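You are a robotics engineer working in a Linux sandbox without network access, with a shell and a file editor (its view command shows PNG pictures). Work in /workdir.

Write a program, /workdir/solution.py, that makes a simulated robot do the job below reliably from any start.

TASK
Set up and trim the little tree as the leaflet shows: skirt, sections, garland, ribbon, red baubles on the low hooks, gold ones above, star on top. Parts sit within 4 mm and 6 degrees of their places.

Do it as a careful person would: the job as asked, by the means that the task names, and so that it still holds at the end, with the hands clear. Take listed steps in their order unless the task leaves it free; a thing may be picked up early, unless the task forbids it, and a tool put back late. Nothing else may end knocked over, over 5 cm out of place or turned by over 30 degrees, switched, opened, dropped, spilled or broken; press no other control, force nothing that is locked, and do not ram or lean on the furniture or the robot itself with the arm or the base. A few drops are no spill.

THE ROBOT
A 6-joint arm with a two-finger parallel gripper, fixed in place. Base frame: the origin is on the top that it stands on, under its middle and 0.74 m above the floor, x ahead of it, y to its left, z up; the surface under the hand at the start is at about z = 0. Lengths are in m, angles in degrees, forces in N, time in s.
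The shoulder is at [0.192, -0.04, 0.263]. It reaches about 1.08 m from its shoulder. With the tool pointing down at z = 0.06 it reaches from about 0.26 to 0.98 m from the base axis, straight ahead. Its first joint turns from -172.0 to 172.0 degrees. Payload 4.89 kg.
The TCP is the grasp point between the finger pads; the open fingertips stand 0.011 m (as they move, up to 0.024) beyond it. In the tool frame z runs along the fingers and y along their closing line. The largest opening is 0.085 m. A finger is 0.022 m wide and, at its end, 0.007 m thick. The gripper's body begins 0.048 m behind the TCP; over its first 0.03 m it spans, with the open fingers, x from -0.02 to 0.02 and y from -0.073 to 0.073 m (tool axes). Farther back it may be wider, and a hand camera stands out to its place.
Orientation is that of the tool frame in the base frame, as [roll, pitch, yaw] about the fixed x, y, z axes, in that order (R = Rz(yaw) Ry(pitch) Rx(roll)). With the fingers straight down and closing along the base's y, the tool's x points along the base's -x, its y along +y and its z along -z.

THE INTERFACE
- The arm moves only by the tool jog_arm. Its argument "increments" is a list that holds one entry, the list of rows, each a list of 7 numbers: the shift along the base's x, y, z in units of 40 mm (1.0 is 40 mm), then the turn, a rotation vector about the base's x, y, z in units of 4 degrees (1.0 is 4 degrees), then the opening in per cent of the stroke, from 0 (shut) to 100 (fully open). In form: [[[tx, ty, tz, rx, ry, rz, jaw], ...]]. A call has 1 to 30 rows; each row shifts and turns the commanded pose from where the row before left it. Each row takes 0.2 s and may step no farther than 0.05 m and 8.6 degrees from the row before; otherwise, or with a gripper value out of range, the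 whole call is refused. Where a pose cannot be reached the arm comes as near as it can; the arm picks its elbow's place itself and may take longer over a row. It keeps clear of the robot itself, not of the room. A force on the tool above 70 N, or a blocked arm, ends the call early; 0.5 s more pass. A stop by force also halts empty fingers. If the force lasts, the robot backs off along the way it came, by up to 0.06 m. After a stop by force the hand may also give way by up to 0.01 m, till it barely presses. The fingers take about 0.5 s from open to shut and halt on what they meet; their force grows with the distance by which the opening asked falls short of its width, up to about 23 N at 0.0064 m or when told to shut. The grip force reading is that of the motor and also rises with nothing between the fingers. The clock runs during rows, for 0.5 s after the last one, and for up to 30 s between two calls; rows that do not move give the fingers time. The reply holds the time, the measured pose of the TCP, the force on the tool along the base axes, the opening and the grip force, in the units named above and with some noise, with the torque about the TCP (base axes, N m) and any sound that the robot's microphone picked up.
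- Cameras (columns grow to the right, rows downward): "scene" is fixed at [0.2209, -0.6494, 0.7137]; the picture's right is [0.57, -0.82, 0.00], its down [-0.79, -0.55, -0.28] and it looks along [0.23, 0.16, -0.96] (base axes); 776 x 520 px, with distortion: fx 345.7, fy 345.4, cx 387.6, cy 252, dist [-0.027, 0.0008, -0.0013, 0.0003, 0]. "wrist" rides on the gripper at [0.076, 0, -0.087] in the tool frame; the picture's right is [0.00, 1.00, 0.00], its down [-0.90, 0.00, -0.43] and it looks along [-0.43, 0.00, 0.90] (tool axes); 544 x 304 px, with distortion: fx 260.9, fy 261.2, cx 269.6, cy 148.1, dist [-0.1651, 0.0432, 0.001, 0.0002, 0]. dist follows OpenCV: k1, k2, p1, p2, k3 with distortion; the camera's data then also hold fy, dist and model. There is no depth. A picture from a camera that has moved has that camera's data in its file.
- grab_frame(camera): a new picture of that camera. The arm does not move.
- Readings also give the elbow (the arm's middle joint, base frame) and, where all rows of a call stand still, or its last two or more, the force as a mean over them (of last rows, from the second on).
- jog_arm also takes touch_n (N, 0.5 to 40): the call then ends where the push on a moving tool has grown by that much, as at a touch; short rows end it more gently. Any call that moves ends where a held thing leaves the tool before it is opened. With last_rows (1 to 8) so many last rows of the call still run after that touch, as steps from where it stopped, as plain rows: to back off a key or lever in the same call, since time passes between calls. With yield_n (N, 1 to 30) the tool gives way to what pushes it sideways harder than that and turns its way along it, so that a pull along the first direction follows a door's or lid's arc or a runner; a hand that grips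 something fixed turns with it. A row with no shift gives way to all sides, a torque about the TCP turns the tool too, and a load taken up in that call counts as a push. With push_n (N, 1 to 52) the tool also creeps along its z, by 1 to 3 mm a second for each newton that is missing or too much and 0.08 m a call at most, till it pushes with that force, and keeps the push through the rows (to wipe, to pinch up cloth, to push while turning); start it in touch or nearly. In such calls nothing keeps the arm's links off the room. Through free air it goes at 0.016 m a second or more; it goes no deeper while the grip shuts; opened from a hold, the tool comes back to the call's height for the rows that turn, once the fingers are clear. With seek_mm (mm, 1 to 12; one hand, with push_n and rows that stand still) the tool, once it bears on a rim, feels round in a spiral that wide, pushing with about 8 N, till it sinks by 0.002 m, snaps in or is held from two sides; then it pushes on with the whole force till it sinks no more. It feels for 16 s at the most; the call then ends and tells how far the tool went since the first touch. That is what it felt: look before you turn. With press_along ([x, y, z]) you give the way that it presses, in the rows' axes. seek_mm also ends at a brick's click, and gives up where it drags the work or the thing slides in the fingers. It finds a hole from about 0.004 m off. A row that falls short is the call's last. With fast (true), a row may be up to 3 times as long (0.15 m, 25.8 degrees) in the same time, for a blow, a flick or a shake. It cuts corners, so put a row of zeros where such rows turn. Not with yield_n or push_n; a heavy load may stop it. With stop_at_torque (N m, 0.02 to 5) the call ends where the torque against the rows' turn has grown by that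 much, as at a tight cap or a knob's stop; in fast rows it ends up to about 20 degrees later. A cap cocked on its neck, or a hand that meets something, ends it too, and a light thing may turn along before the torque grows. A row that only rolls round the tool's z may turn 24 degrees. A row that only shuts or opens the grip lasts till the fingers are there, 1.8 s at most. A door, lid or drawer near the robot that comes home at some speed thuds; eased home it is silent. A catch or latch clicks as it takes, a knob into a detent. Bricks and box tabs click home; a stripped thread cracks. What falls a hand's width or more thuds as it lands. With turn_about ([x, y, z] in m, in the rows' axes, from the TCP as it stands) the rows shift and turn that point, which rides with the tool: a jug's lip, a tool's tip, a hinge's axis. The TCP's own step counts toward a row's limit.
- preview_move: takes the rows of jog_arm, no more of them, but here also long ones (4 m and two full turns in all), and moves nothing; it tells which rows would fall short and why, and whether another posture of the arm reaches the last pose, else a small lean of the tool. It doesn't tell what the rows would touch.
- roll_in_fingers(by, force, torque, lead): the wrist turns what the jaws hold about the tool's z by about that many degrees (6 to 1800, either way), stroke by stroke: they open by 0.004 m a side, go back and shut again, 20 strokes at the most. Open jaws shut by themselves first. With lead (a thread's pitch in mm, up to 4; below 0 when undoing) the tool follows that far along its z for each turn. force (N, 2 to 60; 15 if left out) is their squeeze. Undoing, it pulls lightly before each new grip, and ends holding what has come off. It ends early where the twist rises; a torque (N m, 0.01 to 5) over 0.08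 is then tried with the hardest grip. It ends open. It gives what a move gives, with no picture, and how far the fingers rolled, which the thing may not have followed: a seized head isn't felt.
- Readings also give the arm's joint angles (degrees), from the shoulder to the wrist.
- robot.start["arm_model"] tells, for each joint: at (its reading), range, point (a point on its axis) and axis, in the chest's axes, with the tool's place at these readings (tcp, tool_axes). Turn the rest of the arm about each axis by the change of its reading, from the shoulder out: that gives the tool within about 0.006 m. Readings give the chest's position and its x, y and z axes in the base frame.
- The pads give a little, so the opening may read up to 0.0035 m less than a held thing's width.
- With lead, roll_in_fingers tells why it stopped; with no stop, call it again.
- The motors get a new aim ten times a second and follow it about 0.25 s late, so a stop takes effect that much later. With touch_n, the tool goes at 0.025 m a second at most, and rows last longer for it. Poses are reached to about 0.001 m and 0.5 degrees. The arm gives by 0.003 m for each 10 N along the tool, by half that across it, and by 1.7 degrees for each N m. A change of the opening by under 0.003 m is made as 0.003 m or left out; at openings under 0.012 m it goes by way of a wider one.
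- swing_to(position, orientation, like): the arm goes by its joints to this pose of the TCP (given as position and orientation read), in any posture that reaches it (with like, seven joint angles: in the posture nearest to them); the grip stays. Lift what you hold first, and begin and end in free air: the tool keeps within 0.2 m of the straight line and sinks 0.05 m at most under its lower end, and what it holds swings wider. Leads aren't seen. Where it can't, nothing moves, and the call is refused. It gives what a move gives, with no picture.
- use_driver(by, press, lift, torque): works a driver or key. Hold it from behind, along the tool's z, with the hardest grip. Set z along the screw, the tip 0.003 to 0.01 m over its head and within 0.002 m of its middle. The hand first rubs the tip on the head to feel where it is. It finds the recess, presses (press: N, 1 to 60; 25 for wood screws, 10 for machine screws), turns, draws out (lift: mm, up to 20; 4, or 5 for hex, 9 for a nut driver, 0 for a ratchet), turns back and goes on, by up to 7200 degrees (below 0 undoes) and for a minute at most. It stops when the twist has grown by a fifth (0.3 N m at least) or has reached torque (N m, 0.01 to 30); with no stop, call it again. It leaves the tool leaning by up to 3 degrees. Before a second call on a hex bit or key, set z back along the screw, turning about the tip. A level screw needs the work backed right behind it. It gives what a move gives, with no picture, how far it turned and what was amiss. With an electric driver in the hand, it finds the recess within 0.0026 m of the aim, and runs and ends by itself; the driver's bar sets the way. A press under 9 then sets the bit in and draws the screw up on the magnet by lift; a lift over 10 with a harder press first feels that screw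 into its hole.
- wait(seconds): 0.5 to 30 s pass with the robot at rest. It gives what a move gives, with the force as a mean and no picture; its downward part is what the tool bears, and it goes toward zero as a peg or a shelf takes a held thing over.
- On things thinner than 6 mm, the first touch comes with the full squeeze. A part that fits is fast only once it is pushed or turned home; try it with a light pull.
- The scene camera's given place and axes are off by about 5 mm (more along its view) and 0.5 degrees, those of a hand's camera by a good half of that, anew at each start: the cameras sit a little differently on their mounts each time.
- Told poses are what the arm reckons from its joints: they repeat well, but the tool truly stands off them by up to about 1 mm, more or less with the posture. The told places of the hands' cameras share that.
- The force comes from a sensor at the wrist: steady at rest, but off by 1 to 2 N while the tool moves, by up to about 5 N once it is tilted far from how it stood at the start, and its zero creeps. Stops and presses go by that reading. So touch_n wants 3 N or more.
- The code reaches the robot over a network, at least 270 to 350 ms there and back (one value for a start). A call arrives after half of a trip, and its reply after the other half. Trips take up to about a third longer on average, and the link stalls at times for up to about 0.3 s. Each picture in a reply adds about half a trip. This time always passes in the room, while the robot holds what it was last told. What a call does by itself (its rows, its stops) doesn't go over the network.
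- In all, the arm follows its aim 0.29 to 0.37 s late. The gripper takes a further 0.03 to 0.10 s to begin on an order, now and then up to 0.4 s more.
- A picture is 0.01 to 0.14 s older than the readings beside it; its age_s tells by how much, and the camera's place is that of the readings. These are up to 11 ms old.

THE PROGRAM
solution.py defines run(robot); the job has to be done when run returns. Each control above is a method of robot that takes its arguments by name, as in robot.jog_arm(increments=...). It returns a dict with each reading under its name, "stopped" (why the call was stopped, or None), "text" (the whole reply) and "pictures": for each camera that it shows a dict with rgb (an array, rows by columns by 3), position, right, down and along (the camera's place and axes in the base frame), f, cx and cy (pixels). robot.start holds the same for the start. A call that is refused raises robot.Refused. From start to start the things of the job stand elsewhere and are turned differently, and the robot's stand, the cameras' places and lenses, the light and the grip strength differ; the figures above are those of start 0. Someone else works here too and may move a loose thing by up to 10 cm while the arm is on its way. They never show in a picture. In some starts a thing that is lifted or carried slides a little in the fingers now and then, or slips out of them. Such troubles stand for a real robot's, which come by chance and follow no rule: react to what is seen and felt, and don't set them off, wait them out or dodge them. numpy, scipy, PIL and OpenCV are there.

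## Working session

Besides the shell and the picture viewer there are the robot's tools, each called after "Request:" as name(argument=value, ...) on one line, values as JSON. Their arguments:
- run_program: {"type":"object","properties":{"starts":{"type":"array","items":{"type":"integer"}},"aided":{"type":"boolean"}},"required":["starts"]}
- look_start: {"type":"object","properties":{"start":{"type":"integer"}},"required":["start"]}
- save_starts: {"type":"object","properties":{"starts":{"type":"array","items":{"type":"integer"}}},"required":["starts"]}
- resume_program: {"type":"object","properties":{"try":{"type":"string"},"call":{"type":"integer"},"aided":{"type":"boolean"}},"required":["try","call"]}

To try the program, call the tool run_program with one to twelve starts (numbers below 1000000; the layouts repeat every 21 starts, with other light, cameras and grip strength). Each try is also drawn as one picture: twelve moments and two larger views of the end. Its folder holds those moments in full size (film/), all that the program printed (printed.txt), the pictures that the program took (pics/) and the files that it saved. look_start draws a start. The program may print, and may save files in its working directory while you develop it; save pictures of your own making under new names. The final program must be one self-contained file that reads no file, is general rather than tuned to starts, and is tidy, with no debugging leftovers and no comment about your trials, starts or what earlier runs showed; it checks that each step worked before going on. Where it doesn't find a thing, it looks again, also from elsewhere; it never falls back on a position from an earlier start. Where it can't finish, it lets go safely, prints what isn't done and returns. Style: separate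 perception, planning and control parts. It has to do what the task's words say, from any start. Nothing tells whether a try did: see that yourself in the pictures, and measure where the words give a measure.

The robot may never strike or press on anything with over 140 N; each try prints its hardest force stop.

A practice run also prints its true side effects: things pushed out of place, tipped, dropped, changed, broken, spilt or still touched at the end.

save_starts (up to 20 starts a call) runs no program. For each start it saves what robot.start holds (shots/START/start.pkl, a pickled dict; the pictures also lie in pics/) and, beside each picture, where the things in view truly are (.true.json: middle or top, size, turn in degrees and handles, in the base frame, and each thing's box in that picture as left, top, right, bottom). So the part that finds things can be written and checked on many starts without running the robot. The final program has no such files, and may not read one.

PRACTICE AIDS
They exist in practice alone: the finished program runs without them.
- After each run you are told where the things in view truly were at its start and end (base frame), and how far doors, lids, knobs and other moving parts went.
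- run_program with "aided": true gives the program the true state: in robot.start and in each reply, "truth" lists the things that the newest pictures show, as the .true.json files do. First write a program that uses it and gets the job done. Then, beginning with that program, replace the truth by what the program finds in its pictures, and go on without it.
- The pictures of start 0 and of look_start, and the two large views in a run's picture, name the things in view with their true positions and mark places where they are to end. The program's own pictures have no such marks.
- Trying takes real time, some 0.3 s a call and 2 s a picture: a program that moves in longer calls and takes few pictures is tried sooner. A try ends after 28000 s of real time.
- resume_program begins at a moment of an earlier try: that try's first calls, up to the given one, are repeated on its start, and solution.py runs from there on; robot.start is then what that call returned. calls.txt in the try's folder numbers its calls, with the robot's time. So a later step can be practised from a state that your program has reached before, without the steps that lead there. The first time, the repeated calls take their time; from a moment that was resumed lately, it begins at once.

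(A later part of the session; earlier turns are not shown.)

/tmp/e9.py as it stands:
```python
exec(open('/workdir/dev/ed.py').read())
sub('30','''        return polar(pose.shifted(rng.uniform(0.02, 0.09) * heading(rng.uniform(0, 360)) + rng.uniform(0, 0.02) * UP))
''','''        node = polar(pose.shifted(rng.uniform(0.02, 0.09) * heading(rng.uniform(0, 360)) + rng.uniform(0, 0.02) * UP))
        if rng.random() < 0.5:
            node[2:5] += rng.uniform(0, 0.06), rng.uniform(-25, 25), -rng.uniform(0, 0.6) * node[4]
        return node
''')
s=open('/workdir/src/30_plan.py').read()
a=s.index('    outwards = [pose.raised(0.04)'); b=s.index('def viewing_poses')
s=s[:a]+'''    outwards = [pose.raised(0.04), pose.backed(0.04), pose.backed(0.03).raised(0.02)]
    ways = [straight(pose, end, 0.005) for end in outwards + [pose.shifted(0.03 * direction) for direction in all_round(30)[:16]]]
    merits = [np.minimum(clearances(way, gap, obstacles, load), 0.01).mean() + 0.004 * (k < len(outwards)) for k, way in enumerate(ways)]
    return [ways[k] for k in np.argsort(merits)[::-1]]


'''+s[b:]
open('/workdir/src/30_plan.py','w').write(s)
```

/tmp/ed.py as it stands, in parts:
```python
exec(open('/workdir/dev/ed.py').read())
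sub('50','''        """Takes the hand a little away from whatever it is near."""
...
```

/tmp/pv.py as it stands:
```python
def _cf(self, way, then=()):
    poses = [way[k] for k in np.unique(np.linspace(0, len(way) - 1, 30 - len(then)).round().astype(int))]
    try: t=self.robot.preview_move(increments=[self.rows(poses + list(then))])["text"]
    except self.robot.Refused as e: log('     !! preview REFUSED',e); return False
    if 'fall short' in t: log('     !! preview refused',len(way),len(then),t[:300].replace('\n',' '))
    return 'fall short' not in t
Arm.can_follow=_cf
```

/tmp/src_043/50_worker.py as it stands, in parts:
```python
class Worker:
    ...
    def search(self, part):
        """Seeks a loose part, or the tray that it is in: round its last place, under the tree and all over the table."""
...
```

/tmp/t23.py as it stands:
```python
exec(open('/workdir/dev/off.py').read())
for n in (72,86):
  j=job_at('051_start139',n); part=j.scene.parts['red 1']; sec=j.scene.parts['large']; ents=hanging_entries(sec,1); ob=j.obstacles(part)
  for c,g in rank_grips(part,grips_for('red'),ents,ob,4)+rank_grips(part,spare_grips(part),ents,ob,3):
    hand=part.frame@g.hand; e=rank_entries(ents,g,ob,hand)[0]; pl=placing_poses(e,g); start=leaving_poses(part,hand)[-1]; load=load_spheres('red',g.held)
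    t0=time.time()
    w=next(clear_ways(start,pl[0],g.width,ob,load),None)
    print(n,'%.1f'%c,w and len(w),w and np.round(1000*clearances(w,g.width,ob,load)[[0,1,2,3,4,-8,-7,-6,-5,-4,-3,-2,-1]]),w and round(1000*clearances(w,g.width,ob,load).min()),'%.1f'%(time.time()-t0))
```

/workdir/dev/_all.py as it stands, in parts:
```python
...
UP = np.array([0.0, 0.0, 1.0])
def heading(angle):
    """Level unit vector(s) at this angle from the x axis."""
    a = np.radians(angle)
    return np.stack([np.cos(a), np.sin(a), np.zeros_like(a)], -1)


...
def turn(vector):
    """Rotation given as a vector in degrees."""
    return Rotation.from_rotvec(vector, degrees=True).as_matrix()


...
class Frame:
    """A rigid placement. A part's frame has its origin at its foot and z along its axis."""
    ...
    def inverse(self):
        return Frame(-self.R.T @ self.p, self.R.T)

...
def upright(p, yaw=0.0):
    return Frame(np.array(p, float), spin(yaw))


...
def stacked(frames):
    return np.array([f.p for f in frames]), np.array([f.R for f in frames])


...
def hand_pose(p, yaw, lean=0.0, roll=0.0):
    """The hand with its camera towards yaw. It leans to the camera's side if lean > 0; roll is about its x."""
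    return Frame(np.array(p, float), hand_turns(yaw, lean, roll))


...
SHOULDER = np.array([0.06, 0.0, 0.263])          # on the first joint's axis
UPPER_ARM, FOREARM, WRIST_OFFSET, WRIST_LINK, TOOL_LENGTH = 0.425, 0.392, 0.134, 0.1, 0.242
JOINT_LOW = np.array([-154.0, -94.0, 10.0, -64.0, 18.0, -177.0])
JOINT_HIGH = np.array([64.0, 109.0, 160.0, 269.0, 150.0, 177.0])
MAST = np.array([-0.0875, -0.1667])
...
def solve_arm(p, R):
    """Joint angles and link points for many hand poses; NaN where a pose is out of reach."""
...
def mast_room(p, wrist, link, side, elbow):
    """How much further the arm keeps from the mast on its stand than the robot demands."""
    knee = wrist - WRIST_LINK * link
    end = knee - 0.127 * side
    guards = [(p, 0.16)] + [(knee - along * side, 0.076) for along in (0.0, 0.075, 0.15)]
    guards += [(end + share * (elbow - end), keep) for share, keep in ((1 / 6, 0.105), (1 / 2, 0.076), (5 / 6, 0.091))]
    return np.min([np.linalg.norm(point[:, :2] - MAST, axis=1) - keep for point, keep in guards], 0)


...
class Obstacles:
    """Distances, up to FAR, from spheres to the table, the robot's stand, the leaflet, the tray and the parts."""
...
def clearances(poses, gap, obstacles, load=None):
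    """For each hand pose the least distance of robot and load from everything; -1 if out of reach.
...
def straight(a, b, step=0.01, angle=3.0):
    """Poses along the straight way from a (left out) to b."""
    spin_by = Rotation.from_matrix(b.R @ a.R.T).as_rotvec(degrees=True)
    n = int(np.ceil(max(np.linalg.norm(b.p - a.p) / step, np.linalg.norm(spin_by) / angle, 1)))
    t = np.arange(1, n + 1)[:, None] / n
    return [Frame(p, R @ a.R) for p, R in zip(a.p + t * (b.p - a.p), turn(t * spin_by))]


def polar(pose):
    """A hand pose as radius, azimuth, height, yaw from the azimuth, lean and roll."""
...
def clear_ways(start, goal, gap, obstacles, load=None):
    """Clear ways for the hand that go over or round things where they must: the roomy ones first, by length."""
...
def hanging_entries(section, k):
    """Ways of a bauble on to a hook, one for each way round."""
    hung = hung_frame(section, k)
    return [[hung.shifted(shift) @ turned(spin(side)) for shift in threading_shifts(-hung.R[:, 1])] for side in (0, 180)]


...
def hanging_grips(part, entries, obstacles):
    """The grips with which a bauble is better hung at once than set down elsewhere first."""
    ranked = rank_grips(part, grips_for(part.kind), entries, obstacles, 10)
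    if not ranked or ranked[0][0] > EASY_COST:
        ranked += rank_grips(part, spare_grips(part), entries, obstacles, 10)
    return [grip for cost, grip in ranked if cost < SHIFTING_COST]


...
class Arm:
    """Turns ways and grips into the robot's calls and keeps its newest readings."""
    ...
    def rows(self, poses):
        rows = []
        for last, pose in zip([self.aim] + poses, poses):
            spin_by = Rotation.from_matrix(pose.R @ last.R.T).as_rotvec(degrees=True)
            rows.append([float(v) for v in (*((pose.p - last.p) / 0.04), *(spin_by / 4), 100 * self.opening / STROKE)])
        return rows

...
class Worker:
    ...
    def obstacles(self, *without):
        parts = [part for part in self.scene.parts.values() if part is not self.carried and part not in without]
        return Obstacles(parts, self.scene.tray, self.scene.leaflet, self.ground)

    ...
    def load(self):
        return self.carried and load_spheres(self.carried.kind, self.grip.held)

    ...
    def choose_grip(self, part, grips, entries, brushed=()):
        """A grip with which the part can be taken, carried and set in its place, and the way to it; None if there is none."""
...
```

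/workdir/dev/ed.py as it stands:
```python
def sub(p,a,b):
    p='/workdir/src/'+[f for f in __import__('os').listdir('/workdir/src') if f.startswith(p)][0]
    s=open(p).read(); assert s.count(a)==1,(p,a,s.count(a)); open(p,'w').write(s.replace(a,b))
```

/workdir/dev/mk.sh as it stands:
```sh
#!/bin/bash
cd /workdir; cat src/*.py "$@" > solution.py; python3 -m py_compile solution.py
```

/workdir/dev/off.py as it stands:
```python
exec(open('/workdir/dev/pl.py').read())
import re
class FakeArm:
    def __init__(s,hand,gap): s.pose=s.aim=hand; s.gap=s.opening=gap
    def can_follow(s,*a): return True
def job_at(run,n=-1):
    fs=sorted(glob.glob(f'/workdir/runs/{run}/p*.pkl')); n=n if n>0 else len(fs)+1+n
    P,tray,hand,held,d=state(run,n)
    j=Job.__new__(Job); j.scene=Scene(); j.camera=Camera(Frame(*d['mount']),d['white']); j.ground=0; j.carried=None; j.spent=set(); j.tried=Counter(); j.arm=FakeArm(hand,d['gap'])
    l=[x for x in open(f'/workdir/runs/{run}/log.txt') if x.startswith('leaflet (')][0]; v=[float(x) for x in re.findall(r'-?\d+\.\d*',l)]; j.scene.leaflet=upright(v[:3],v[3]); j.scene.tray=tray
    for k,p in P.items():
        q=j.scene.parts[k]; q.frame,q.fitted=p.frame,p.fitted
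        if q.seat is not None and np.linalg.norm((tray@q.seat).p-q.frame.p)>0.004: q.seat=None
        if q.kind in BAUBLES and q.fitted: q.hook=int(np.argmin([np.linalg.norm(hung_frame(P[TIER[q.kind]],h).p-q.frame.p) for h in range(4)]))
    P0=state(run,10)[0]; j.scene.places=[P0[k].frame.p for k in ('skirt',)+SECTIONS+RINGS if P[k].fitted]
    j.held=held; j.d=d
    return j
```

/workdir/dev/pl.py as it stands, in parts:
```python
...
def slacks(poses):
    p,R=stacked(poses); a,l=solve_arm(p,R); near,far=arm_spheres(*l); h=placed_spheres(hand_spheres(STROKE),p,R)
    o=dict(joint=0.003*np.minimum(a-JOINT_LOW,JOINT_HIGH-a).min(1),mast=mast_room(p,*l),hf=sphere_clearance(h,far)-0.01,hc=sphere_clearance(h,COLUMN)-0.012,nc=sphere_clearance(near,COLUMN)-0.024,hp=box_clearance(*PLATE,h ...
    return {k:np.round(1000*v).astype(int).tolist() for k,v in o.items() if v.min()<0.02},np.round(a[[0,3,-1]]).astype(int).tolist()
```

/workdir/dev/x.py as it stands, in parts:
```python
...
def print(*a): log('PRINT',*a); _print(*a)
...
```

```bash
cd /workdir && dev/mk.sh && ls runs/052_start139/p00[1-9]* | head -9 && cat > /tmp/t25.py <<'EOF'
exec(open('/workdir/dev/off.py').read())
j=job_at('051_start139',72); part=j.scene.parts['red 1']; sec=j.scene.parts['large']; ents=hanging_entries(sec,1); ob=j.obstacles(part)
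def cf(way,then=()):
    if len(then)==7:
        poses=[way[k] for k in np.unique(np.linspace(0, len(way) - 1, 30 - len(then)).round().astype(int))]
        print(len(way),'true way',{k:min(v) for k,v in slacks(way)[0].items()})
        for i,(a,b) in enumerate(zip(poses,poses[1:])):
            s=straight(a,b); sl=slacks(s*4)[0]
            if i>10: print('   row',i+2,np.round(polar(b),2),{k:min(v) for k,v in sl.items()},np.round(solve_arm(*stacked([b]))[0][0]))
        return False
    return True
j.arm.can_follow=cf
j.choose_grip(part,hanging_grips(part,ents,ob),ents)
EOF
python3 /tmp/t25.py | cut -c1-200
```

```text
runs/052_start139/p001_red_hang_measure_hooks.pkl
runs/052_start139/p002_red_locate_sight.pkl
runs/052_start139/p003_red_take_close_on.pkl
runs/052_start139/p004_red_take_gauge.pkl
runs/052_start139/p005_red_bring_gauge.pkl
runs/052_start139/p006_red_locate_sight.pkl
runs/052_start139/p007_red_locate_sight.pkl
runs/052_start139/p008_red_locate_sight.pkl
runs/052_start139/p009_red_hang_measure_hooks.pkl
127 true way {'joint': 11, 'mast': 4, 'hf': 8}
   row 13 [  0.4  -77.51   0.28 208.17 -40.37   1.59] {} [-83.  12. 102.  79. 113. -27.]
   row 14 [  0.43 -82.99   0.28 183.95 -50.62   1.76] {} [-94.  24.  87.  62. 103.  -9.]
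   row 15 [  0.47 -89.57   0.28 154.88 -62.92   1.97] {} [-108.   35.   75.   47.   86.    3.]
   row 16 [  0.5  -96.14   0.28 125.82 -75.22   2.17] {} [-123.   40.   73.   39.   66.    7.]
   row 17 [  0.5  -96.14   0.21 125.82 -75.22   2.17] {} [-123.   44.   77.   47.   66.    7.]
   row 18 [  0.5  -96.14   0.15 125.82 -75.22   2.17] {} [-123.   49.   78.   53.   66.    7.]
   row 19 [  0.46 -90.98   0.15 120.65 -75.22   2.17] {} [-122.   43.   90.   60.   65.    8.]
   row 20 [  0.44 -88.06   0.13 118.52 -73.68   0.87] {} [-121.   42.   96.   66.   64.    9.]
   row 21 [  0.43 -87.93   0.09 126.15 -66.91  -0.51] {} [-119.   41.  100.   76.   69.    9.]
   row 22 [  0.44 -86.45   0.06 121.96 -61.45  -0.48] {} [-118.   41.  103.   86.   67.   13.]
   row 23 [  0.46 -81.95   0.07 107.14 -57.    -0.  ] {'mast': 4} [-117.   37.  110.   96.   59.   23.]
125 true way {'joint': 10, 'mast': 12, 'hf': 13}
   row 13 [  0.4  -76.86   0.28 221.34 -36.66  -1.48] {} [-82.   8. 106.  86. 114. -39.]
   row 14 [  0.43 -82.43   0.28 197.04 -47.95  -1.77] {} [-91.  21.  90.  66. 107. -18.]
   row 15 [  0.46 -89.11   0.28 167.88 -61.49  -2.12] {} [-105.   34.   76.   48.   91.   -2.]
   row 16 [  0.49 -95.8    0.28 138.72 -75.04  -2.47] {} [-121.   40.   72.   38.   72.    4.]
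   row 17 [  0.49 -96.91   0.23 133.86 -77.3   -2.53] {} [-124.   44.   75.   42.   69.    5.]
   row 18 [  0.49 -96.91   0.16 133.86 -77.3   -2.53] {} [-124.   49.   77.   50.   69.    5.]
   row 19 [  0.46 -92.58   0.16 129.52 -77.3   -2.53] {} [-122.   44.   87.   55.   67.    5.]
   row 20 [  0.44 -89.09   0.14 127.48 -75.7   -4.34] {} [-121.   42.   94.   62.   66.    5.]
   row 21 [  0.43 -89.04   0.11 123.49 -72.38   1.65] {} [-121.   43.   97.   69.   68.    8.]
   row 22 [  0.44 -86.92   0.07 112.45 -67.3    5.39] {} [-120.   43.  102.   80.   64.   14.]
   row 23 [  0.46 -81.92   0.07 110.15 -57.     0.  ] {'mast': 12} [-116.   38.  108.   94.   60.   22.]
```

View /workdir/runs/052_start139/film.png

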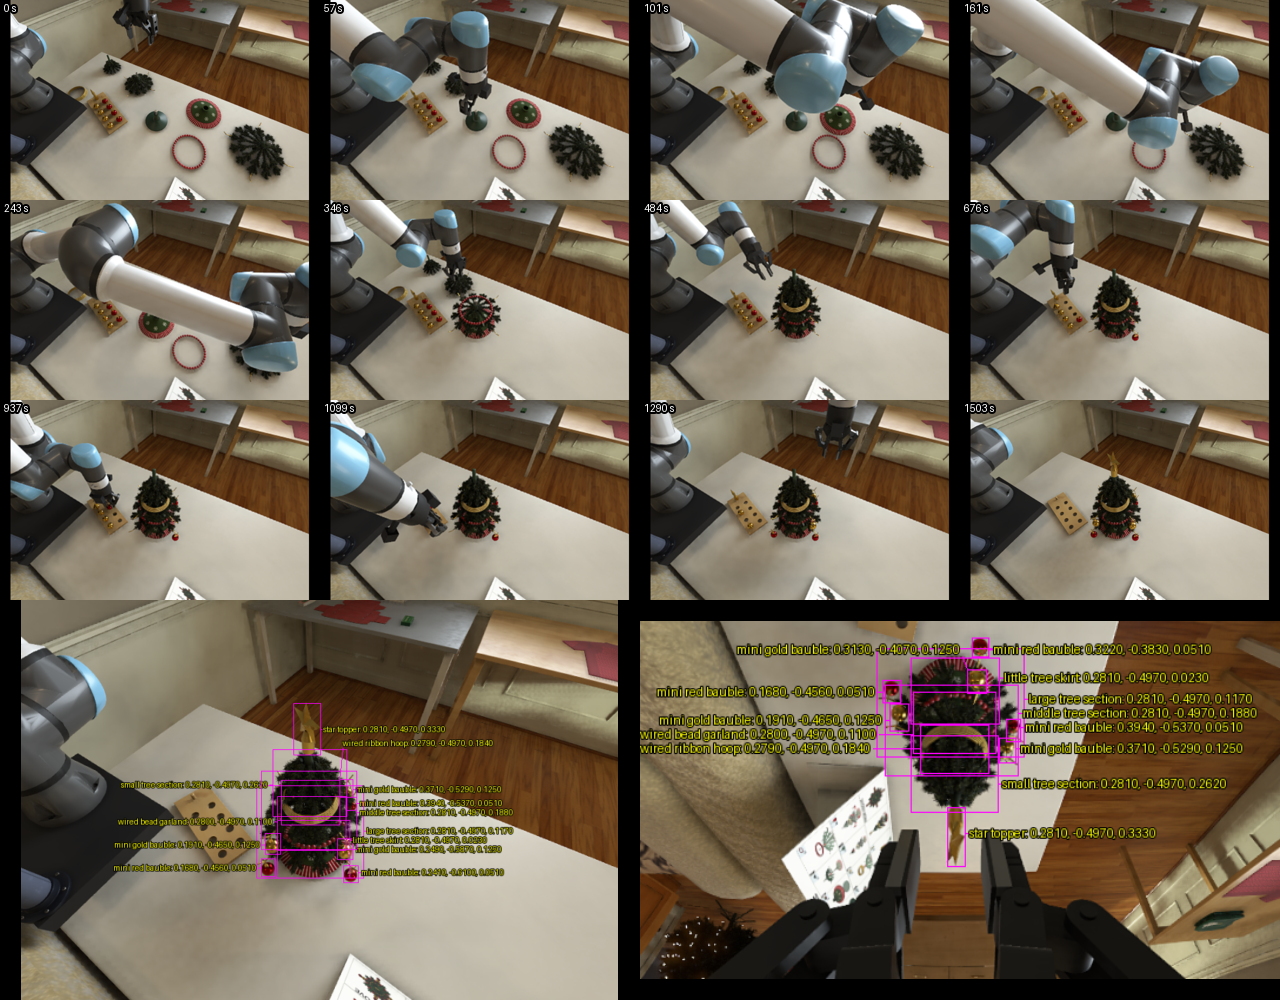

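```bash
cd /workdir && grep -l "self.pkl" dev/*.py; cat dev/t_self5.py | head -40; for f in dev/e7.py dev/e8.py dev/e9.py dev/t_prev.py; do echo "--- $f"; head -40 $f; done | cut -c1-220
```

```text
dev/t_self.py
dev/t_self2.py
exec(open('/workdir/dev/lib.py').read())
import re,collections
O=pickle.load(open('/workdir/runs/037_start0/prev.pkl','rb'))
GAP=globals().get("GAP",0.035); why=collections.Counter(); B=[]; OKS=[]
for poses,text in O:
    F=[Frame(*f) for f in poses]
    m=re.search(r'\(row (\d+): ([^;]*); short by ([\d.]+) m and ([\d.]+) degrees',text)
    if not m: why[text[:40]]+=1; OKS+=F[8:] if 'every row' in text else []; continue
    k=int(m[1])-1; why[(m[2],k>=9)]+=1
    if k<9: continue
    OKS+=F[8:k]
    if 'body' in m[2] or 'itself' in m[2]:
        d=F[k].p-F[k-1].p; w=Rotation.from_matrix(F[k].R@F[k-1].R.T).as_rotvec(degrees=True)
        s=min(float(m[3])/np.linalg.norm(d),1) if np.linalg.norm(d)>0.001 else min(float(m[4])/np.linalg.norm(w),1)
        B.append((Frame(F[k].p-s*d,turn(-s*w)@F[k].R),k,m[2]))
def comps(F):
    p,R=stacked(F); angles,links=solve_arm(p,R); near,far=arm_spheres(*links); hs=hand_spheres(GAP)
    nf=len(hs)-len(hs[hs[:,2]<-0.05])
    G={'tips':placed_spheres(hs[hs[:,2]>-0.05],p,R),'body':placed_spheres(hs[:-2][(hs[:-2,2]<=-0.05)&(hs[:-2,2]>-0.17)],p,R),'neck':placed_spheres(hs[hs[:,2]<=-0.17],p,R),'cam':placed_spheres(hs[-2:],p,R),'w':near[:,:4],'knee':near[:,4:],'fore':far[:,:11]}
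    out={}
    for n,s in G.items():
        fr,half=Obstacles([]).boxes[0]
        d=np.abs(s[...,:3]-fr.p)-half; out[n+'-box']=(np.linalg.norm(np.maximum(d,0),axis=-1)+np.minimum(d.max(-1),0)-s[...,3]).min(1)
        col=np.broadcast_to([[*SHOULDER[:2], z, 0.075] for z in (0.12, 0.17, 0.22, 0.28)], (len(p), 4, 4))
        for m,o in (('col',col),('fore',far[:,:11]),('upper',far[:,11:]),('knee',near[:,6:])):
            if (n,m) in (('fore','fore'),('knee','fore'),('fore','upper'),('w','fore'),('knee','knee'),('w','knee'),('fore','knee')): continue
            out[n+'-'+m]=(pair_distances(s[...,:3],o[...,:3])-s[...,3:]-o[:,None,:,3]).min((1,2))
    out['mast']=mast_room(p,*links)
    out['q3']=(165-angles[:,2])/200
    return out,angles
if __name__=='__main__':
  print(why)
  cb,ab=comps([b[0] for b in B]); co,ao=comps(OKS)
  names=list(cb); M=np.array([cb[n] for n in names]).T; lo=np.array([np.nanmin(co[n]) for n in names])
  best=np.nanargmin(M-lo,1); mine=clearances([b[0] for b in B],0.035,Obstacles([]),None,True)
  for k,n in enumerate(names):
    v=M[best==k,k]; print('%-12s ok-min %.0f'%(n,1000*lo[k]),len(v),np.round(1000*np.percentile(v,[0,10,50,90,100])) if len(v) else '','missed',(mine[best==k]>0).sum())
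  print(np.nanmin(ao,0),np.nanmax(ao,0))
--- dev/e7.py
def run(robot):
    arm=Arm(robot); arm.opening=0
    def truth():
        r=robot.grab_frame(camera='scene'); T={k:t for t in r['truth'] for k in ('stand','large','skirt') if k in t['name']}
        return T
    def say(tag):
        T=truth(); print(tag,'%.1f'%(1000*(arm.pose.p[2]-0.1523)),arm.reading['wrist_force'],[(np.round(1000*np.array(T[k]['centre'][:2])).astype(int).tolist(),T[k]['tilt']) for k in ('skirt','large')])
    p=arm.pose; top=p.raised(0.008)
    for off in ([0,0],[0.002,0],[0,-0.002],[-0.003,0],[0,0.004]):
        arm.reckon(); arm.feel(arm.pose.raised(top.p[2]-arm.pose.p[2]),20,0.004); arm.reckon(); T=truth()
        d=np.array(T['skirt']['centre'])-T['large']['centre']; d[2]=0
        arm.move(arm.pose.shifted(d+[*off,0]),0.005); goal=arm.aim.raised(-0.036); say(f'-- {off}')
        for f in (6,12):
            arm.feel(goal,f); say(f)
            if arm.pose.p[2]<0.156: break
--- dev/e8.py
import pickle,re
def run(robot):
    arm=Arm(robot); rng=np.random.default_rng(2); ob=Obstacles([]); ob.posts=[]; out=[]
    while len(out)<700:
        s=rng.choice([1,-1])
        g=hand_pose([0.4,rng.uniform(-0.55,-0.18),rng.choice([rng.uniform(0.03,0.15),rng.uniform(0.03,0.35)])],(s>0)*180+rng.uniform(-70,70),s*rng.uniform(5,66))
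        line=[g.shifted([-0.004*k,0,0]) for k in range(100)]
        a=clearances(line,0.035,ob); b=clearances(line,0.035,Obstacles([]))
        k=np.argmax(b<0.025)
        if k<3 or k>78 or a[:k+10].min()<0.015: continue
        line=line[k-3:k+19]
        way=next(clear_ways(arm.pose,line[0],0.035,Obstacles([])),None)
        if not way: continue
        poses=[way[k] for k in np.unique(np.linspace(0,len(way)-1,8).round().astype(int))]
        try: text=robot.preview_move(increments=[arm.rows(poses+line)])['text']
        except robot.Refused: continue
        out.append(([(f.p,f.R) for f in poses+line],text))
    pickle.dump(out,open('prev.pkl','wb'))
--- dev/e9.py

import pickle,re
def run(robot):
    arm=Arm(robot); arm.opening=0.035; rng=np.random.default_rng(5); ob=Obstacles([]); out=[]
    while len(out)<1500:
        g=hand_pose([rng.uniform(0.12,0.5),rng.uniform(-0.65,-0.12),rng.choice([rng.uniform(0.02,0.15),rng.uniform(0.02,0.35)])],rng.uniform(0,360),rng.uniform(-72,72),rng.choice([0,rng.uniform(-14,14)]))
        d=unit(rng.normal(size=3)*[1,1,0.4])*0.006*rng.choice([1,1,0]); w=rng.normal(size=3)*[0.3,0.3,1.2]*(rng.choice([0,1]) if d.any() else 1)
        line=[Frame(g.p+k*d,turn(k*w)@g.R) for k in range(60)]
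        a=clearances(line,0.035,ob,None,True)
        if a[0]<0.03 or a.min()>0: continue
        k=np.argmax(a<=0)
        if k<16 or k>52: continue
        # skip plain table contacts
        p,R=stacked(line[k:k+1]); hs=placed_spheres(hand_spheres(0.035),p,R)
        if (hs[...,2]-hs[...,3]).min()<0.002: continue
        line=line[k-16:k+6]
        way=next(clear_ways(arm.pose,line[0],0.035,ob),None)
        if not way: continue
        poses=[way[k] for k in np.unique(np.linspace(0,len(way)-1,8).round().astype(int))]
        if len(poses)<8: continue
        try: text=robot.preview_move(increments=[arm.rows(poses+line)])['text']
        except robot.Refused: continue
        out.append(([(f.p,f.R) for f in poses+line],text))
    pickle.dump(out,open('prev.pkl','wb'))
--- dev/t_prev.py
exec(open('/workdir/dev/lib.py').read())
S=pickle.load(open('runs/008_start1/prev.pkl','rb'))
def seg(a,b,n=15): return a[:,None]+(b-a)[:,None]*np.linspace(0,1,n)[None,:,None]
def feats(p,R):
    q,(wrist,link,side,elbow)=solve_arm(p,R); z=R[:,:,2]
    knee=wrist-0.1*link; S0=np.broadcast_to(SHOULDER,p.shape)
    fore=unit(knee-0.127*side-elbow)
    caps={'base':(seg(S0-0.1*UP,S0+0.02*UP),0.06),'sh':(seg(S0+0.038*side,S0+0.158*side),0.06),'up':(seg(S0+0.138*side,S0+0.138*side+(elbow-S0)*0.4/0.425),0.05),
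      'fore':(seg(elbow+0.007*side+0.01*fore,elbow+0.007*side+0.39*fore),0.038),
      'w1':(seg(knee-0.147*side,knee-0.007*side),0.04),'w2':(seg(knee-0.02*link,knee+0.1*link),0.04),'w2b':(seg(wrist-0.02*z,wrist+0.06*z),0.04)}
    tips,body=hand_spheres(0.036); H=placed_spheres(np.vstack([tips,body]),p,R)
    out={}
    for a in ('w1','w2','w2b'):
        for b in ('base','sh','up'):
            out[a+'-'+b]=pair_distances(caps[a][0],caps[b][0]).min((1,2))-caps[a][1]-caps[b][1]
    for b in ('base','sh','up','fore','w1'):
        out['hand-'+b]=(pair_distances(H[...,:3],caps[b][0])-H[...,3:]).min((1,2))-caps[b][1]
    ob=Obstacles([]); 
    def plate(X):
        d=np.abs(X-[0.015,-0.04,0.083])-[0.135,0.17,0.017]; return np.linalg.norm(np.maximum(d,0),axis=-1)+np.minimum(d.max(-1),0)
    out['hand-plate']=(plate(H[...,:3])-H[...,3]).min(1)
    for a in ('w1','w2','w2b'): out[a+'-plate']=plate(caps[a][0]).min(1)-0.04
    return q,out
p=np.array([s[0] for s in S]); R=np.array([s[1] for s in S]); ok=np.array(['every' in s[3] for s in S])
q,F=feats(p,R)
for k,v in F.items():
    print(k,'min ok',np.sort(v[ok])[:5].round(3))
thr={k:np.sort(v[ok])[0] for k,v in F.items()}
M=np.array([F[k]-thr[k] for k in F]); names=list(F)
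un=(~ok)&(M.min(0)>=0)
print('unexplained',un.sum(),'of',(~ok).sum())
for k in F: print(k,((~ok)&(F[k]<thr[k])).sum(), 'only', ((~ok)&(F[k]<thr[k])&((M<0).sum(0)==1)).sum())
for i in np.where(un)[0]:
    j=np.argsort([F[k][i] for k in F])[:3]
    print(p[i].round(3),np.round(hand_angles(Frame(p[i],R[i]))),q[i].round(),[(names[a],round(F[names[a]][i],3)) for a in j],S[i][3][17:110])
g=hand_pose([0.2216,-0.2795,0.0772],178,33); G=[g.backed(-t) for t in (0,0.006,0.02,0.05)]
q,F=feats(np.array([f.p for f in G]),np.array([f.R for f in G])); print(q); print({k:v.round(3) for k,v in F.items()})
```

```bash
cd /workdir && cat > /tmp/e10.py <<'EOF'

import pickle,re
def run(robot):
    arm=Arm(robot); arm.opening=0.035; rng=np.random.default_rng(7); ob=Obstacles([]); out=[]
    axis=Frame(SHOULDER*[1,1,0])
    while len(out)<900:
        g=hand_pose(SHOULDER*[1,1,0]+rng.uniform(0.25,0.8)*heading(-60)+rng.uniform(0.03,0.5)*UP,rng.uniform(0,360),rng.uniform(-85,85),rng.choice([0,rng.uniform(-14,14)]))
        q=solve_arm(*stacked([g]))[0][0]
        if np.isnan(q).any(): continue
        line=[axis@upright([0,0,0],a-q[0])@axis.inverse()@g for a in np.arange(-70,-158,-4.0)]
        if clearances(line[:1],0.035,ob)[0]<0.02: continue
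        way=next(clear_ways(arm.pose,line[0],0.035,ob),None)
        if not way: continue
        poses=[way[k] for k in np.unique(np.linspace(0,len(way)-1,8).round().astype(int))]
        if len(poses)<8: continue
        try: text=robot.preview_move(increments=[arm.rows(poses+line)])['text']
        except robot.Refused: continue
        out.append(([(f.p,f.R) for f in poses+line],text))
    pickle.dump(out,open('prev.pkl','wb'))
EOF
dev/mk.sh /tmp/e10.py
```

```text
(no output)
```

Request:
run_program(starts=[0], aided=true)

```text
start 0: the program ran to its end; ended at 365 s after 900 calls; force stops 0; side effects: none; picture: runs/053_start0/film.png
truly, at the start (base frame, m): little tree stand middle [0.369, -0.496, 0.047], turned 82.0 degrees; mini red bauble middle [0.247, -0.433, 0.034], turned 110.0 degrees; mini red bauble middle [0.231, -0.39, 0.034], turned 110.0 degrees; large tree section middle [0.298, -0.888, 0.047], turned 93.0 degrees; mini red bauble middle [0.216, -0.346, 0.034], turned 110.0 degrees; mini red bauble middle [0.2, -0.303, 0.034], turned 110.0 degrees; small tree section middle [0.47, -0.042, 0.05], turned 102.0 degrees; mini gold bauble middle [0.204, -0.449, 0.034], turned 110.0 degrees; mini gold bauble middle [0.188, -0.405, 0.034], turned 110.0 degrees; wired bead garland middle [0.204, -0.636, 0.005], turned 84.0 degrees; mini gold bauble middle [0.172, -0.362, 0.034], turned 110.0 degrees; mini gold bauble middle [0.157, -0.319, 0.034], turned 110.0 degrees; middle tree section middle [0.419, -0.277, 0.044], turned 91.0 degrees; wired ribbon hoop middle [0.302, -0.06, 0.009], turned 53.0 degrees; star topper middle [0.161, -0.264, 0.049], turned 110.0 degrees; little tree skirt middle [0.388, -0.665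, 0.022], turned 84.0 degrees
truly, at the end (base frame, m): little tree stand middle [0.369, -0.496, 0.047], turned 82.0 degrees; mini red bauble middle [0.247, -0.433, 0.034], turned 110.0 degrees; mini red bauble middle [0.231, -0.39, 0.034], turned 110.0 degrees; large tree section middle [0.298, -0.888, 0.047], turned 93.0 degrees; mini red bauble middle [0.216, -0.346, 0.034], turned 110.0 degrees; mini red bauble middle [0.2, -0.303, 0.034], turned 110.0 degrees; small tree section middle [0.47, -0.042, 0.05], turned 102.0 degrees; mini gold bauble middle [0.204, -0.449, 0.034], turned 110.0 degrees; mini gold bauble middle [0.188, -0.405, 0.034], turned 110.0 degrees; wired bead garland middle [0.204, -0.636, 0.005], turned 84.0 degrees; mini gold bauble middle [0.172, -0.362, 0.034], turned 110.0 degrees; mini gold bauble middle [0.157, -0.319, 0.034], turned 110.0 degrees; middle tree section middle [0.419, -0.277, 0.044], turned 91.0 degrees; wired ribbon hoop middle [0.302, -0.06, 0.009], turned 53.0 degrees; star topper middle [0.161, -0.264, 0.049], turned 110.0 degrees; little tree skirt middle [0.388, -0.665, 0.022], turned 84.0 degrees
```

```bash
cd /workdir && dev/mk.sh && cat > /tmp/t26.py <<'EOF'
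exec(open('/workdir/dev/lib.py').read())
import re,collections
O=pickle.load(open('/workdir/runs/053_start0/prev.pkl','rb'))
why=collections.Counter(); B=[]; OK=[]
for poses,text in O:
    F=[Frame(*f) for f in poses]
    m=re.search(r'\(row (\d+): ([^;]*); short by ([\d.]+) m and ([\d.]+) degrees',text)
    if not m: why[text[:40]]+=1; OK+=F[8:]; continue
    k=int(m[1])-1; why[(m[2],k>=9)]+=1
    if k<9: continue
    OK+=F[8:k]
    d=F[k].p-F[k-1].p; s=min(float(m[3])/np.linalg.norm(d),1)
    B.append(Frame(F[k].p-s*d,turn([0,0,4*s])@F[k].R))
print(why)
def feats(F):
    p,R=stacked(F); a,(wrist,link,side,elbow)=solve_arm(p,R); knee=wrist-WRIST_LINK*link; end=knee-0.127*side
    G={'tcp':p,'wrist':wrist,'mid':(p+wrist)/2}
    for al in (0,0.075,0.15): G['k%g'%al]=knee-al*side
    for sh in (1/6,1/2,5/6,1): G['f%.2f'%sh]=end+sh*(elbow-end)
    for al in (0.035,0.07,0.14): G['e%g'%al]=elbow+al*side
    return a,G,mast_room(p,wrist,link,side,elbow)
a,G,m=feats(B); ao,Go,mo=feats(OK)
print('mast room at boundary',np.round(1000*np.percentile(m,[0,5,25,50,75,90,95,100])),'ok min',np.round(1000*np.percentile(mo,[0,0.1,1,5])))
bad=m>0.005; print(bad.sum(),len(m))
for n in G:
    d=np.linalg.norm(G[n][:,:2]-MAST,axis=1); do=np.linalg.norm(Go[n][:,:2]-MAST,axis=1)
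    print(n,'ok',np.round(1000*np.percentile(do,[0,0.1,1])),'bad',np.round(1000*np.percentile(d[bad],[0,10,25,50,75,90,100])))
for i in np.flatnonzero(bad)[np.argsort(a[bad,1])][::6]: print(np.round(a[i]),round(1000*m[i]),np.round(G['f1.00'][i],3),np.round(G['k0'][i],2))
pickle.dump(([(f.p,f.R) for f in B],[(f.p,f.R) for f in OK]),open('/tmp/mast.pkl','wb'))
EOF
python3 /tmp/t26.py | head -70
```

```text
Counter({("the arm would meet the robot's body", True): 892, 'every row is in reach': 8})
mast room at boundary [-93.  -8.  -3.  -2.  22.  61. 106. 182.] ok min [-86. -63.  -8.   6.]
316 892
tcp ok [ 74.  97. 152.] bad [175. 302. 392. 484. 542. 576. 637.]
wrist ok [ 75.  97. 171.] bad [ 73. 370. 440. 516. 561. 593. 676.]
mid ok [ 79. 115. 178.] bad [117. 356. 424. 489. 534. 571. 624.]
k0 ok [121. 154. 205.] bad [113. 312. 375. 438. 485. 513. 594.]
k0.075 ok [103. 119. 147.] bad [ 99. 276. 344. 412. 463. 507. 591.]
k0.15 ok [68. 74. 87.] bad [ 82. 263. 327. 397. 453. 514. 597.]
f0.17 ok [ 98. 101. 105.] bad [113. 234. 286. 343. 392. 449. 530.]
f0.50 ok [70. 71. 85.] bad [ 82. 176. 200. 235. 274. 330. 401.]
f0.83 ok [88. 89. 97.] bad [ 96. 102. 111. 131. 162. 220. 486.]
f1.00 ok [76. 79. 84.] bad [ 75.  75.  78.  87. 139. 167. 551.]
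e0.035 ok [ 99. 106. 114.] bad [ 99. 109. 110. 111. 124. 166. 547.]
e0.07 ok [105. 112. 127.] bad [108. 129. 137. 143. 144. 162. 546.]
e0.14 ok [129. 138. 159.] bad [129. 152. 187. 208. 212. 215. 550.]
[-150.  -52.  135.   63.   45. -117.] 82 [0.35  0.167 0.525] [ 0.08 -0.14  0.57]
[-116.  -36.  128.  120.   79.  160.] 6 [0.17  0.221 0.609] [ 0.12 -0.19  0.59]
[-114.    9.   85.   93.   88. -119.] 9 [ 0.033 -0.06   0.683] [-0.01 -0.47  0.65]
[-114.   10.  102.  123.   84.  -34.] 6 [ 0.029 -0.069  0.681] [ 0.   -0.45  0.53]
[-111.   29.   83.  112.  112.   91.] 7 [-0.016 -0.194  0.633] [-0.02 -0.58  0.48]
[-112.   31.   69.   91.   78.   56.] 13 [-0.021 -0.201  0.629] [-0.04 -0.61  0.56]
[-112.   32.   49.   48.  105.  165.] 16 [-0.024 -0.206  0.625] [-0.04 -0.61  0.69]
[-112.   32.   58.   24.  120.  164.] 18 [-0.025 -0.208  0.624] [-0.05 -0.62  0.62]
[-112.   32.   69.   91.   98.  -70.] 18 [-0.026 -0.209  0.623] [-0.05 -0.62  0.55]
[-113.   33.   78.  117.   87.   64.] 17 [-0.028 -0.211  0.621] [-0.04 -0.6   0.48]
[-112.   33.   97.   67.   47.   21.] 11 [-0.028 -0.213  0.62 ] [-0.02 -0.54  0.37]
[-113.   33.   99.  171.  137. -138.] 11 [-0.031 -0.216  0.618] [-0.02 -0.54  0.35]
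[-113.   34.   82.   45.  116.  -12.] 21 [-0.033 -0.22   0.615] [-0.05 -0.6   0.44]
[-113.   35.   42.   67.   78. -139.] 27 [-0.035 -0.222  0.613] [-0.06 -0.63  0.7 ]
[-113.   35.   90.   59.   67. -170.] 20 [-0.036 -0.223  0.612] [-0.04 -0.57  0.39]
[-113.   35.   48.   77.   83. -156.] 31 [-0.038 -0.226  0.61 ] [-0.07 -0.64  0.66]
[-114.   36.  103.  123.  103.  -80.] 13 [-0.041 -0.226  0.608] [-0.02 -0.52  0.32]
[-114.   36.   73.   55.  113.  164.] 31 [-0.04  -0.229  0.607] [-0.07 -0.62  0.48]
[-114.   37.   66.   90.   63.   63.] 34 [-0.042 -0.231  0.605] [-0.07 -0.64  0.52]
[-114.   37.  109.  162.   95.  -24.] 12 [-0.045 -0.232  0.603] [-0.01 -0.49  0.28]
[-114.   38.   92.   77.  135.  152.] 27 [-0.047 -0.236  0.6  ] [-0.05 -0.57  0.35]
[-114.   38.   49.   63.   63.   46.] 42 [-0.049 -0.239  0.597] [-0.09 -0.65  0.62]
[-115.   38.   63.   56.  110.  162.] 41 [-0.05  -0.24   0.596] [-0.09 -0.65  0.52]
[-115.   39.   65.   78.   79.   48.] 44 [-0.055 -0.244  0.591] [-0.1  -0.64  0.49]
[-116.   40.  108.   83.   90.   -0.] 18 [-0.06  -0.244  0.59 ] [-0.03 -0.49  0.26]
[-116.   40.   87.   97.  112.  -32.] 35 [-0.061 -0.246  0.588] [-0.08 -0.59  0.35]
[-117.   41.  103.   71.   49.   13.] 25 [-0.065 -0.247  0.586] [-0.05 -0.52  0.27]
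[-117.   41.   94.   89.  134.  139.] 33 [-0.067 -0.249  0.583] [-0.07 -0.56  0.3 ]
[-118.   42.  102.  143.   39.   98.] 27 [-0.071 -0.25   0.581] [-0.06 -0.52  0.27]
[-117.   42.   51.   89.   69. -102.] 54 [-0.068 -0.252  0.58 ] [-0.13 -0.66  0.56]
[-118.   43.   67.  112.   71. -124.] 52 [-0.075 -0.254  0.576] [-0.13 -0.64  0.44]
[-118.   43.   42.   39.   80. -170.] 57 [-0.076 -0.256  0.574] [-0.14 -0.66  0.61]
[-120.   44.  103.   70.   37.   11.] 29 [-0.089 -0.254  0.57 ] [-0.08 -0.51  0.24]
[-121.   45.   91.  155.   76.  145.] 41 [-0.093 -0.257  0.565] [-0.12 -0.56  0.28]
[-120.   45.   28.    9.   94.    2.] 61 [-0.092 -0.26   0.563] [-0.17 -0.65  0.68]
[-123.   46.   86.  142.  143.   78.] 48 [-0.105 -0.258  0.558] [-0.15 -0.57  0.29]
[-125.   46.  109.  175.   38.  -56.] 26 [-0.115 -0.252  0.557] [-0.1  -0.46  0.2 ]
[-124.   47.   66.  112.   84. -103.] 64 [-0.115 -0.26   0.55 ] [-0.2  -0.63  0.4 ]
[-125.   48.   73.   80.  100.  -27.] 61 [-0.12  -0.258  0.548] [-0.2  -0.61  0.35]
[-127.   49.   83.   55.   92.    1.] 55 [-0.133 -0.253  0.545] [-0.2  -0.57  0.29]
[-127.   49.   29.   47.   73. -168.] 73 [-0.132 -0.258  0.541] [-0.25 -0.65  0.62]
[-129.   50.   47.   25.   62.    9.] 77 [-0.146 -0.252  0.536] [-0.29 -0.64  0.49]
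[-150.   51.   74.  124.   88.   48.] 94 [-0.225 -0.164  0.532] [-0.44 -0.44  0.31]
[-150.   51.   60.   81.   70. -145.] 103 [-0.227 -0.165  0.53 ] [-0.48 -0.46  0.39]
[-150.   52.   36.   46.   47. -146.] 111 [-0.23  -0.168  0.524] [-0.5  -0.48  0.54]
[-150.   53.   71.  125.   93.   86.] 105 [-0.235 -0.17   0.517] [-0.45 -0.45  0.29]
[-150.   54.  110.  230.   57.  -19.] 75 [-0.239 -0.172  0.511] [-0.26 -0.34  0.13]
[-150.   55.   56.   95.   57.   55.] 118 [-0.241 -0.174  0.508] [-0.49 -0.47  0.37]
[-150.   57.   40.   43.  129.  154.] 129 [-0.247 -0.177  0.497] [-0.52 -0.49  0.45]
[-150.   59.   48.   33.   99.   -5.] 135 [-0.254 -0.182  0.484] [-0.51 -0.49  0.37]
[-150.   60.   30.   25.   44. -161.] 140 [-0.257 -0.183  0.478] [-0.53 -0.5   0.48]
[-150.   62.   37.   67.  124.  -41.] 148 [-0.265 -0.188  0.463] [-0.53 -0.5   0.4 ]
[-150.   70.   18.   11.   55. -172.] 171 [-0.285 -0.199  0.411] [-0.56 -0.51  0.43]
```

```bash
cd /workdir && cat > /tmp/t27.py <<'EOF'
exec(open('/workdir/dev/lib.py').read())
B,OK=[[Frame(*f) for f in L] for L in pickle.load(open('/tmp/mast.pkl','rb'))]
def feats(F):
    p,R=stacked(F); a,(wrist,link,side,elbow)=solve_arm(p,R); G={}
    for al in np.arange(-0.02,0.2,0.01):
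        for sh in (0,0.1,0.2,0.3,0.4,0.5): G[round(al,2),sh]=np.linalg.norm((elbow+sh*(SHOULDER-elbow)+al*side)[:,:2]-MAST,axis=1)
    return a,G,mast_room(p,wrist,link,side,elbow)
a,G,m=feats(B); ao,Go,mo=feats(OK)
left=m>0.002
for it in range(4):
    sc={k:(left&(G[k]<min(Go[k].min(),G[k].min()+0.002)+0.003)).sum() for k in G}; k=max(sc,key=sc.get); keep=min(Go[k].min(),G[k].min()+0.002)
    print(k,round(keep,4),sc[k],'of',left.sum()); left&=~(G[k]<keep+0.003)
for i in np.flatnonzero(left)[::3]: print(np.round(a[i]),round(1000*m[i]))
EOF
python3 /tmp/t27.py | head -50
```

```text
(np.float64(0.02), 0) 0.0939 110 of 349
(np.float64(0.19), 0.4) 0.1194 64 of 239
(np.float64(-0.02), 0.1) 0.0482 35 of 175
(np.float64(-0.02), 0) 0.057 15 of 140
[-125.   46.  109.  175.   38.  -56.] 26
[-153.  -37.  149.  171.   63.  169.] 26
[-117.   42.   83.  115.  104.  143.] 42
[-114.    8.   77.   70.   76. -140.] 4
[-111.   27.   58.   81.   62.   83.] 4
[-117.   42.   37.   77.   87. -122.] 52
[-122.   46.   71.   87.   85.    9.] 58
[-121.   45.   79.  131.   85.  -39.] 52
[-117.   41.   52.   51.  125.  -32.] 52
[-122.   46.   76.  109.   75.   43.] 56
[-128.   49.   71.   36.   97.   -1.] 65
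[-122.   45.   94.   66.  112.   -7.] 15
[-116.   40.   42.   70.   92.  170.] 49
[-150.   75.   17.   58.   95.  165.] 182
[-115.   -3.   93.   83.   96.  -31.] 4
[-125.   48.   73.   80.  100.  -27.] 61
[-116.   40.   64.   69.   91.  159.] 47
[-115.   40.   53.   91.  105.  -85.] 47
[-122.   46.   63.   64.  116.  147.] 63
[-143.  -43.  131.   98.   50.   94.] 41
[-111.   27.   61.   87.  114.  -86.] 4
[-120.   45.   74.  115.  115.  -81.] 54
[-116.  -36.  128.  120.   79.  160.] 6
[-114.   10.   95.  151.   81.   -8.] 10
[-123.   46.   86.  142.  143.   78.] 48
[-125.   48.   83.  129.  109.  -75.] 53
[-115.   39.   47.   60.  103.  -11.] 45
[-150.   70.   18.   11.   55. -172.] 171
[-123.   47.   48.   48.  115.  167.] 69
[-116.   40.   78.   92.   77.   26.] 41
[-120.   44.  103.   70.   37.   11.] 29
[-114.    9.   84.  113.   71.  113.] 7
[-130.   50.   36.   47.   62. -157.] 79
[-121.   45.   86.  122.   24.   80.] 46
[-123.   47.   34.   75.  102. -135.] 68
[-122.   47.   47.   36.   51.   23.] 68
[-127.   49.   83.   55.   92.    1.] 55
[-125.   48.   66.   94.   89.   26.] 66
[-119.   43.   95.   69.   65. -171.] 35
[-114.    8.   98.  112.   95.   40.] 2
[-119.   44.   65.  112.  105.   29.] 57
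[-114.   12.  105.  135.   83.  -19.] 4
```

```bash
cd /workdir && cat > /tmp/e1.py <<'EOF'
exec(open('/workdir/dev/ed.py').read())
sub('30','guards = [(p, 0.16)] + [','guards = [(p, 0.16), (elbow + 0.035 * side, 0.111)] + [')
sub('10','[-154.0, -94.0','[-150.0, -94.0')
EOF
python3 /tmp/e1.py; dev/mk.sh; cat > /tmp/t27.py <<'EOF'
exec(open('/workdir/dev/lib.py').read())
B,OK=[[Frame(*f) for f in L] for L in pickle.load(open('/tmp/mast.pkl','rb'))]
def feats(F):
    p,R=stacked(F); a,l=solve_arm(p,R); return a,np.minimum(mast_room(p,*l),0.003*(a[:,0]+150)),p,l
a,m,p,l=feats(B); ao,mo,_,_=feats(OK)
print(np.round(1000*np.percentile(m,[0,5,25,50,75,90,95,99,100])),np.round(1000*np.percentile(mo,[0,0.1,0.5,1,2,5])))
for i in np.flatnonzero(m>0.005): print(np.round(a[i]),round(1000*m[i]),np.round(p[i],2),np.round(l[0][i],2))
EOF
python3 /tmp/t27.py | head -50
```

```text
[-93.  -8.  -3.  -2.  -0.   1.   2.   7.  23.] [-86. -63. -33. -11.  -3.   1.]
[-114.   10.   98.  105.  107.  -79.] 6 [-0.1  -0.51  0.33] [-0.04 -0.55  0.56]
[-116.  -35.  120.   78.   88.   23.] 6 [ 0.09 -0.26  0.39] [ 0.07 -0.28  0.63]
[-114.    9.   95.   78.  119.  -51.] 7 [-0.11 -0.42  0.36] [-0.04 -0.55  0.55]
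[-114.   10.  102.  123.   84.  -34.] 6 [-0.04 -0.59  0.31] [-0.04 -0.54  0.55]
[-103.    6.  149.  127.   70.   24.] 8 [ 0.23 -0.23  0.08] [ 0.12 -0.32  0.28]
[-143.  -43.  131.   98.   50.   94.] 20 [ 0.05 -0.37  0.42] [-0.02 -0.23  0.6 ]
[-143.  -39.  150.   92.   37. -113.] 22 [ 0.14 -0.35  0.29] [-0.01 -0.22  0.42]
[-114.    9.   85.   93.   88. -119.] 9 [-0.04 -0.56  0.41] [-0.05 -0.56  0.65]
[-114.    8.   87.   87.   97.   93.] 6 [-0.06 -0.51  0.39] [-0.04 -0.56  0.63]
[-116.  -36.  128.  120.   79.  160.] 6 [ 0.07 -0.39  0.43] [ 0.08 -0.27  0.64]
[-114.   10.   95.  151.   81.   -8.] 10 [-0.07 -0.7   0.49] [-0.03 -0.53  0.65]
[-141.  -39.  135.   80.   34. -109.] 23 [ 0.13 -0.37  0.39] [-0.03 -0.24  0.52]
[-114.    9.   84.   80.  144.  106.] 10 [-0.21 -0.45  0.5 ] [-0.05 -0.56  0.64]
[-118.  -35.  117.   77.   79.   67.] 7 [ 0.12 -0.28  0.42] [ 0.07 -0.28  0.66]
[-114.    9.   84.  113.   71.  113.] 7 [-0.01 -0.66  0.48] [-0.04 -0.56  0.7 ]
[-114.   10.   97.  100.  115.  -60.] 7 [-0.13 -0.49  0.34] [-0.04 -0.55  0.56]
[-114.   11.   94.  110.  115.  -86.] 7 [-0.15 -0.54  0.37] [-0.05 -0.56  0.59]
[-145.  -37.  149.  142.   51.  -46.] 14 [-0.02 -0.4   0.35] [-0.02 -0.22  0.51]
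```

```bash
cd /workdir && python3 /tmp/t23.py && dev/mk.sh dev/x.py dev/state.py /tmp/pv.py
```

```text
72 8.3 91 [27. 33. 38. 40. 40. 25. 25. 24. 20. 16. 15. 14.  2.] 2 2.8
72 8.3 72 [27. 32. 37. 40. 40. 21. 21. 21. 18. 18. 16. 13.  2.] 2 2.8
86 3.9 None None None 5.1
86 5.0 168 [18. 25. 30. 36. 40. 38. 36. 35. 33. 29. 23. 18. 10.] 7 5.4
86 5.2 113 [21. 26. 32. 37. 40. 34. 32. 31. 29. 30. 22. 17. 10.] 10 5.3
```

Request:
resume_program(try="051_start139", call=307, aided=true)

```text
start 139: the program ran to its end; ended at 1340 s after 296 calls; force stops 0; side effects: none; picture: runs/054_start139/film.png
truly, at the start (base frame, m): little tree stand middle [0.281, -0.497, 0.047], turned 66.0 degrees; mini red bauble middle [0.195, -0.348, 0.034], turned 72.0 degrees; mini red bauble middle [0.209, -0.304, 0.034], turned 72.0 degrees; large tree section middle [0.37, -0.919, 0.047], turned 87.0 degrees; mini red bauble middle [0.224, -0.26, 0.034], turned 72.0 degrees; mini red bauble middle [0.238, -0.216, 0.034], turned 72.0 degrees; small tree section middle [0.459, -0.058, 0.05], turned 104.0 degrees; mini gold bauble middle [0.152, -0.334, 0.034], turned 72.0 degrees; mini gold bauble middle [0.166, -0.29, 0.034], turned 72.0 degrees; wired bead garland middle [0.23, -0.681, 0.005], turned 81.0 degrees; mini gold bauble middle [0.18, -0.246, 0.034], turned 72.0 degrees; mini gold bauble middle [0.194, -0.202, 0.034], turned 72.0 degrees; middle tree section middle [0.43, -0.29, 0.044], turned 90.0 degrees; wired ribbon hoop middle [0.202, -0.036, 0.009], turned 65.0 degrees; star topper middle [0.231, -0.162, 0.049], turned 72.0 degrees; little tree skirt middle [0.435, -0.675, 0.022], turned 90.0 degrees
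truly, at the end (base frame, m): mini red bauble middle [0.167, -0.457, 0.051], turned 69.0 degrees; mini red bauble middle [0.394, -0.537, 0.051], turned 70.0 degrees; large tree section middle [0.281, -0.497, 0.117], turned 70.0 degrees; mini red bauble middle [0.322, -0.383, 0.051], turned 160.0 degrees; mini red bauble middle [0.241, -0.61, 0.051], turned -19.0 degrees; small tree section middle [0.281, -0.497, 0.262], turned 109.0 degrees; mini gold bauble middle [0.191, -0.465, 0.125], turned -110.0 degrees; mini gold bauble middle [0.249, -0.588, 0.125], turned -19.0 degrees; wired bead garland middle [0.28, -0.497, 0.11], turned 16.0 degrees; mini gold bauble middle [0.372, -0.529, 0.125], turned 82.0 degrees; mini gold bauble middle [0.313, -0.407, 0.125], turned 159.0 degrees; middle tree section middle [0.281, -0.497, 0.188], turned 70.0 degrees; wired ribbon hoop middle [0.279, -0.497, 0.184], turned 62.0 degrees; star topper middle [0.281, -0.496, 0.333], turned 69.0 degrees; little tree skirt middle [0.281, -0.497, 0.023], turned 86.0 degrees
The tree is set up and trimmed.
```

```bash
cd /workdir && grep -v "  fix\|  #\|jog" runs/054_start139/log.txt | cut -c1-230 | head -30
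```

```text
== red t 658.8 cpu 0
   grip red bauble 1 None
NOTE shift red bauble 1
   grip red bauble 1 [41.  0.  0.] world [113.  -0.   0.]
     shut to 0.0281
== red t 712.3 cpu 15
   grip red bauble 1 None
NOTE shift red bauble 1
   grip red bauble 1 [142.  -0.   2.] world [53. -0. -0.]
     shut to 0.0281
== red t 795.8 cpu 42
   grip red bauble 1 None
NOTE shift red bauble 1
   grip red bauble 1 [85. -2. -1.] world [-38.   0.   0.]
     shut to 0.0281
== red t 887.1 cpu 75
   grip red bauble 1 [-54.  47. -14.] world [ 36.  48. -12.]
     shut to 0.0275
     hung 0.71 [ 0.1  0.6 -0.2] lat -0.2 err -0 0 -2 y-0 tilt 0/1
     lean -0.4 err -1 1 -2 y1 tilt 0/1
== gold t 988.8 cpu 97
   grip gold bauble 2 [-90.  41.  -0.] world [-18.  41.  -0.]
     shut to 0.0281
     hung 0.60 [ 2.3 -1.1 -0.8] lat -3.4 err -1 -2 -2 y1 tilt 3/2
     lean -0.0 err -2 -0 -1 y2 tilt 0/2
== gold t 1055.7 cpu 103
   grip gold bauble 4 [ 75. -57.  -0.] world [147. -57.   0.]
     shut to 0.0281
     hung 0.57 [-2.7 -0.1  0. ] lat 4.3 err 1 -0 -1 y2 tilt 4/1
     lean -0.9 err -1 -0 -1 y1 tilt 0/1
```

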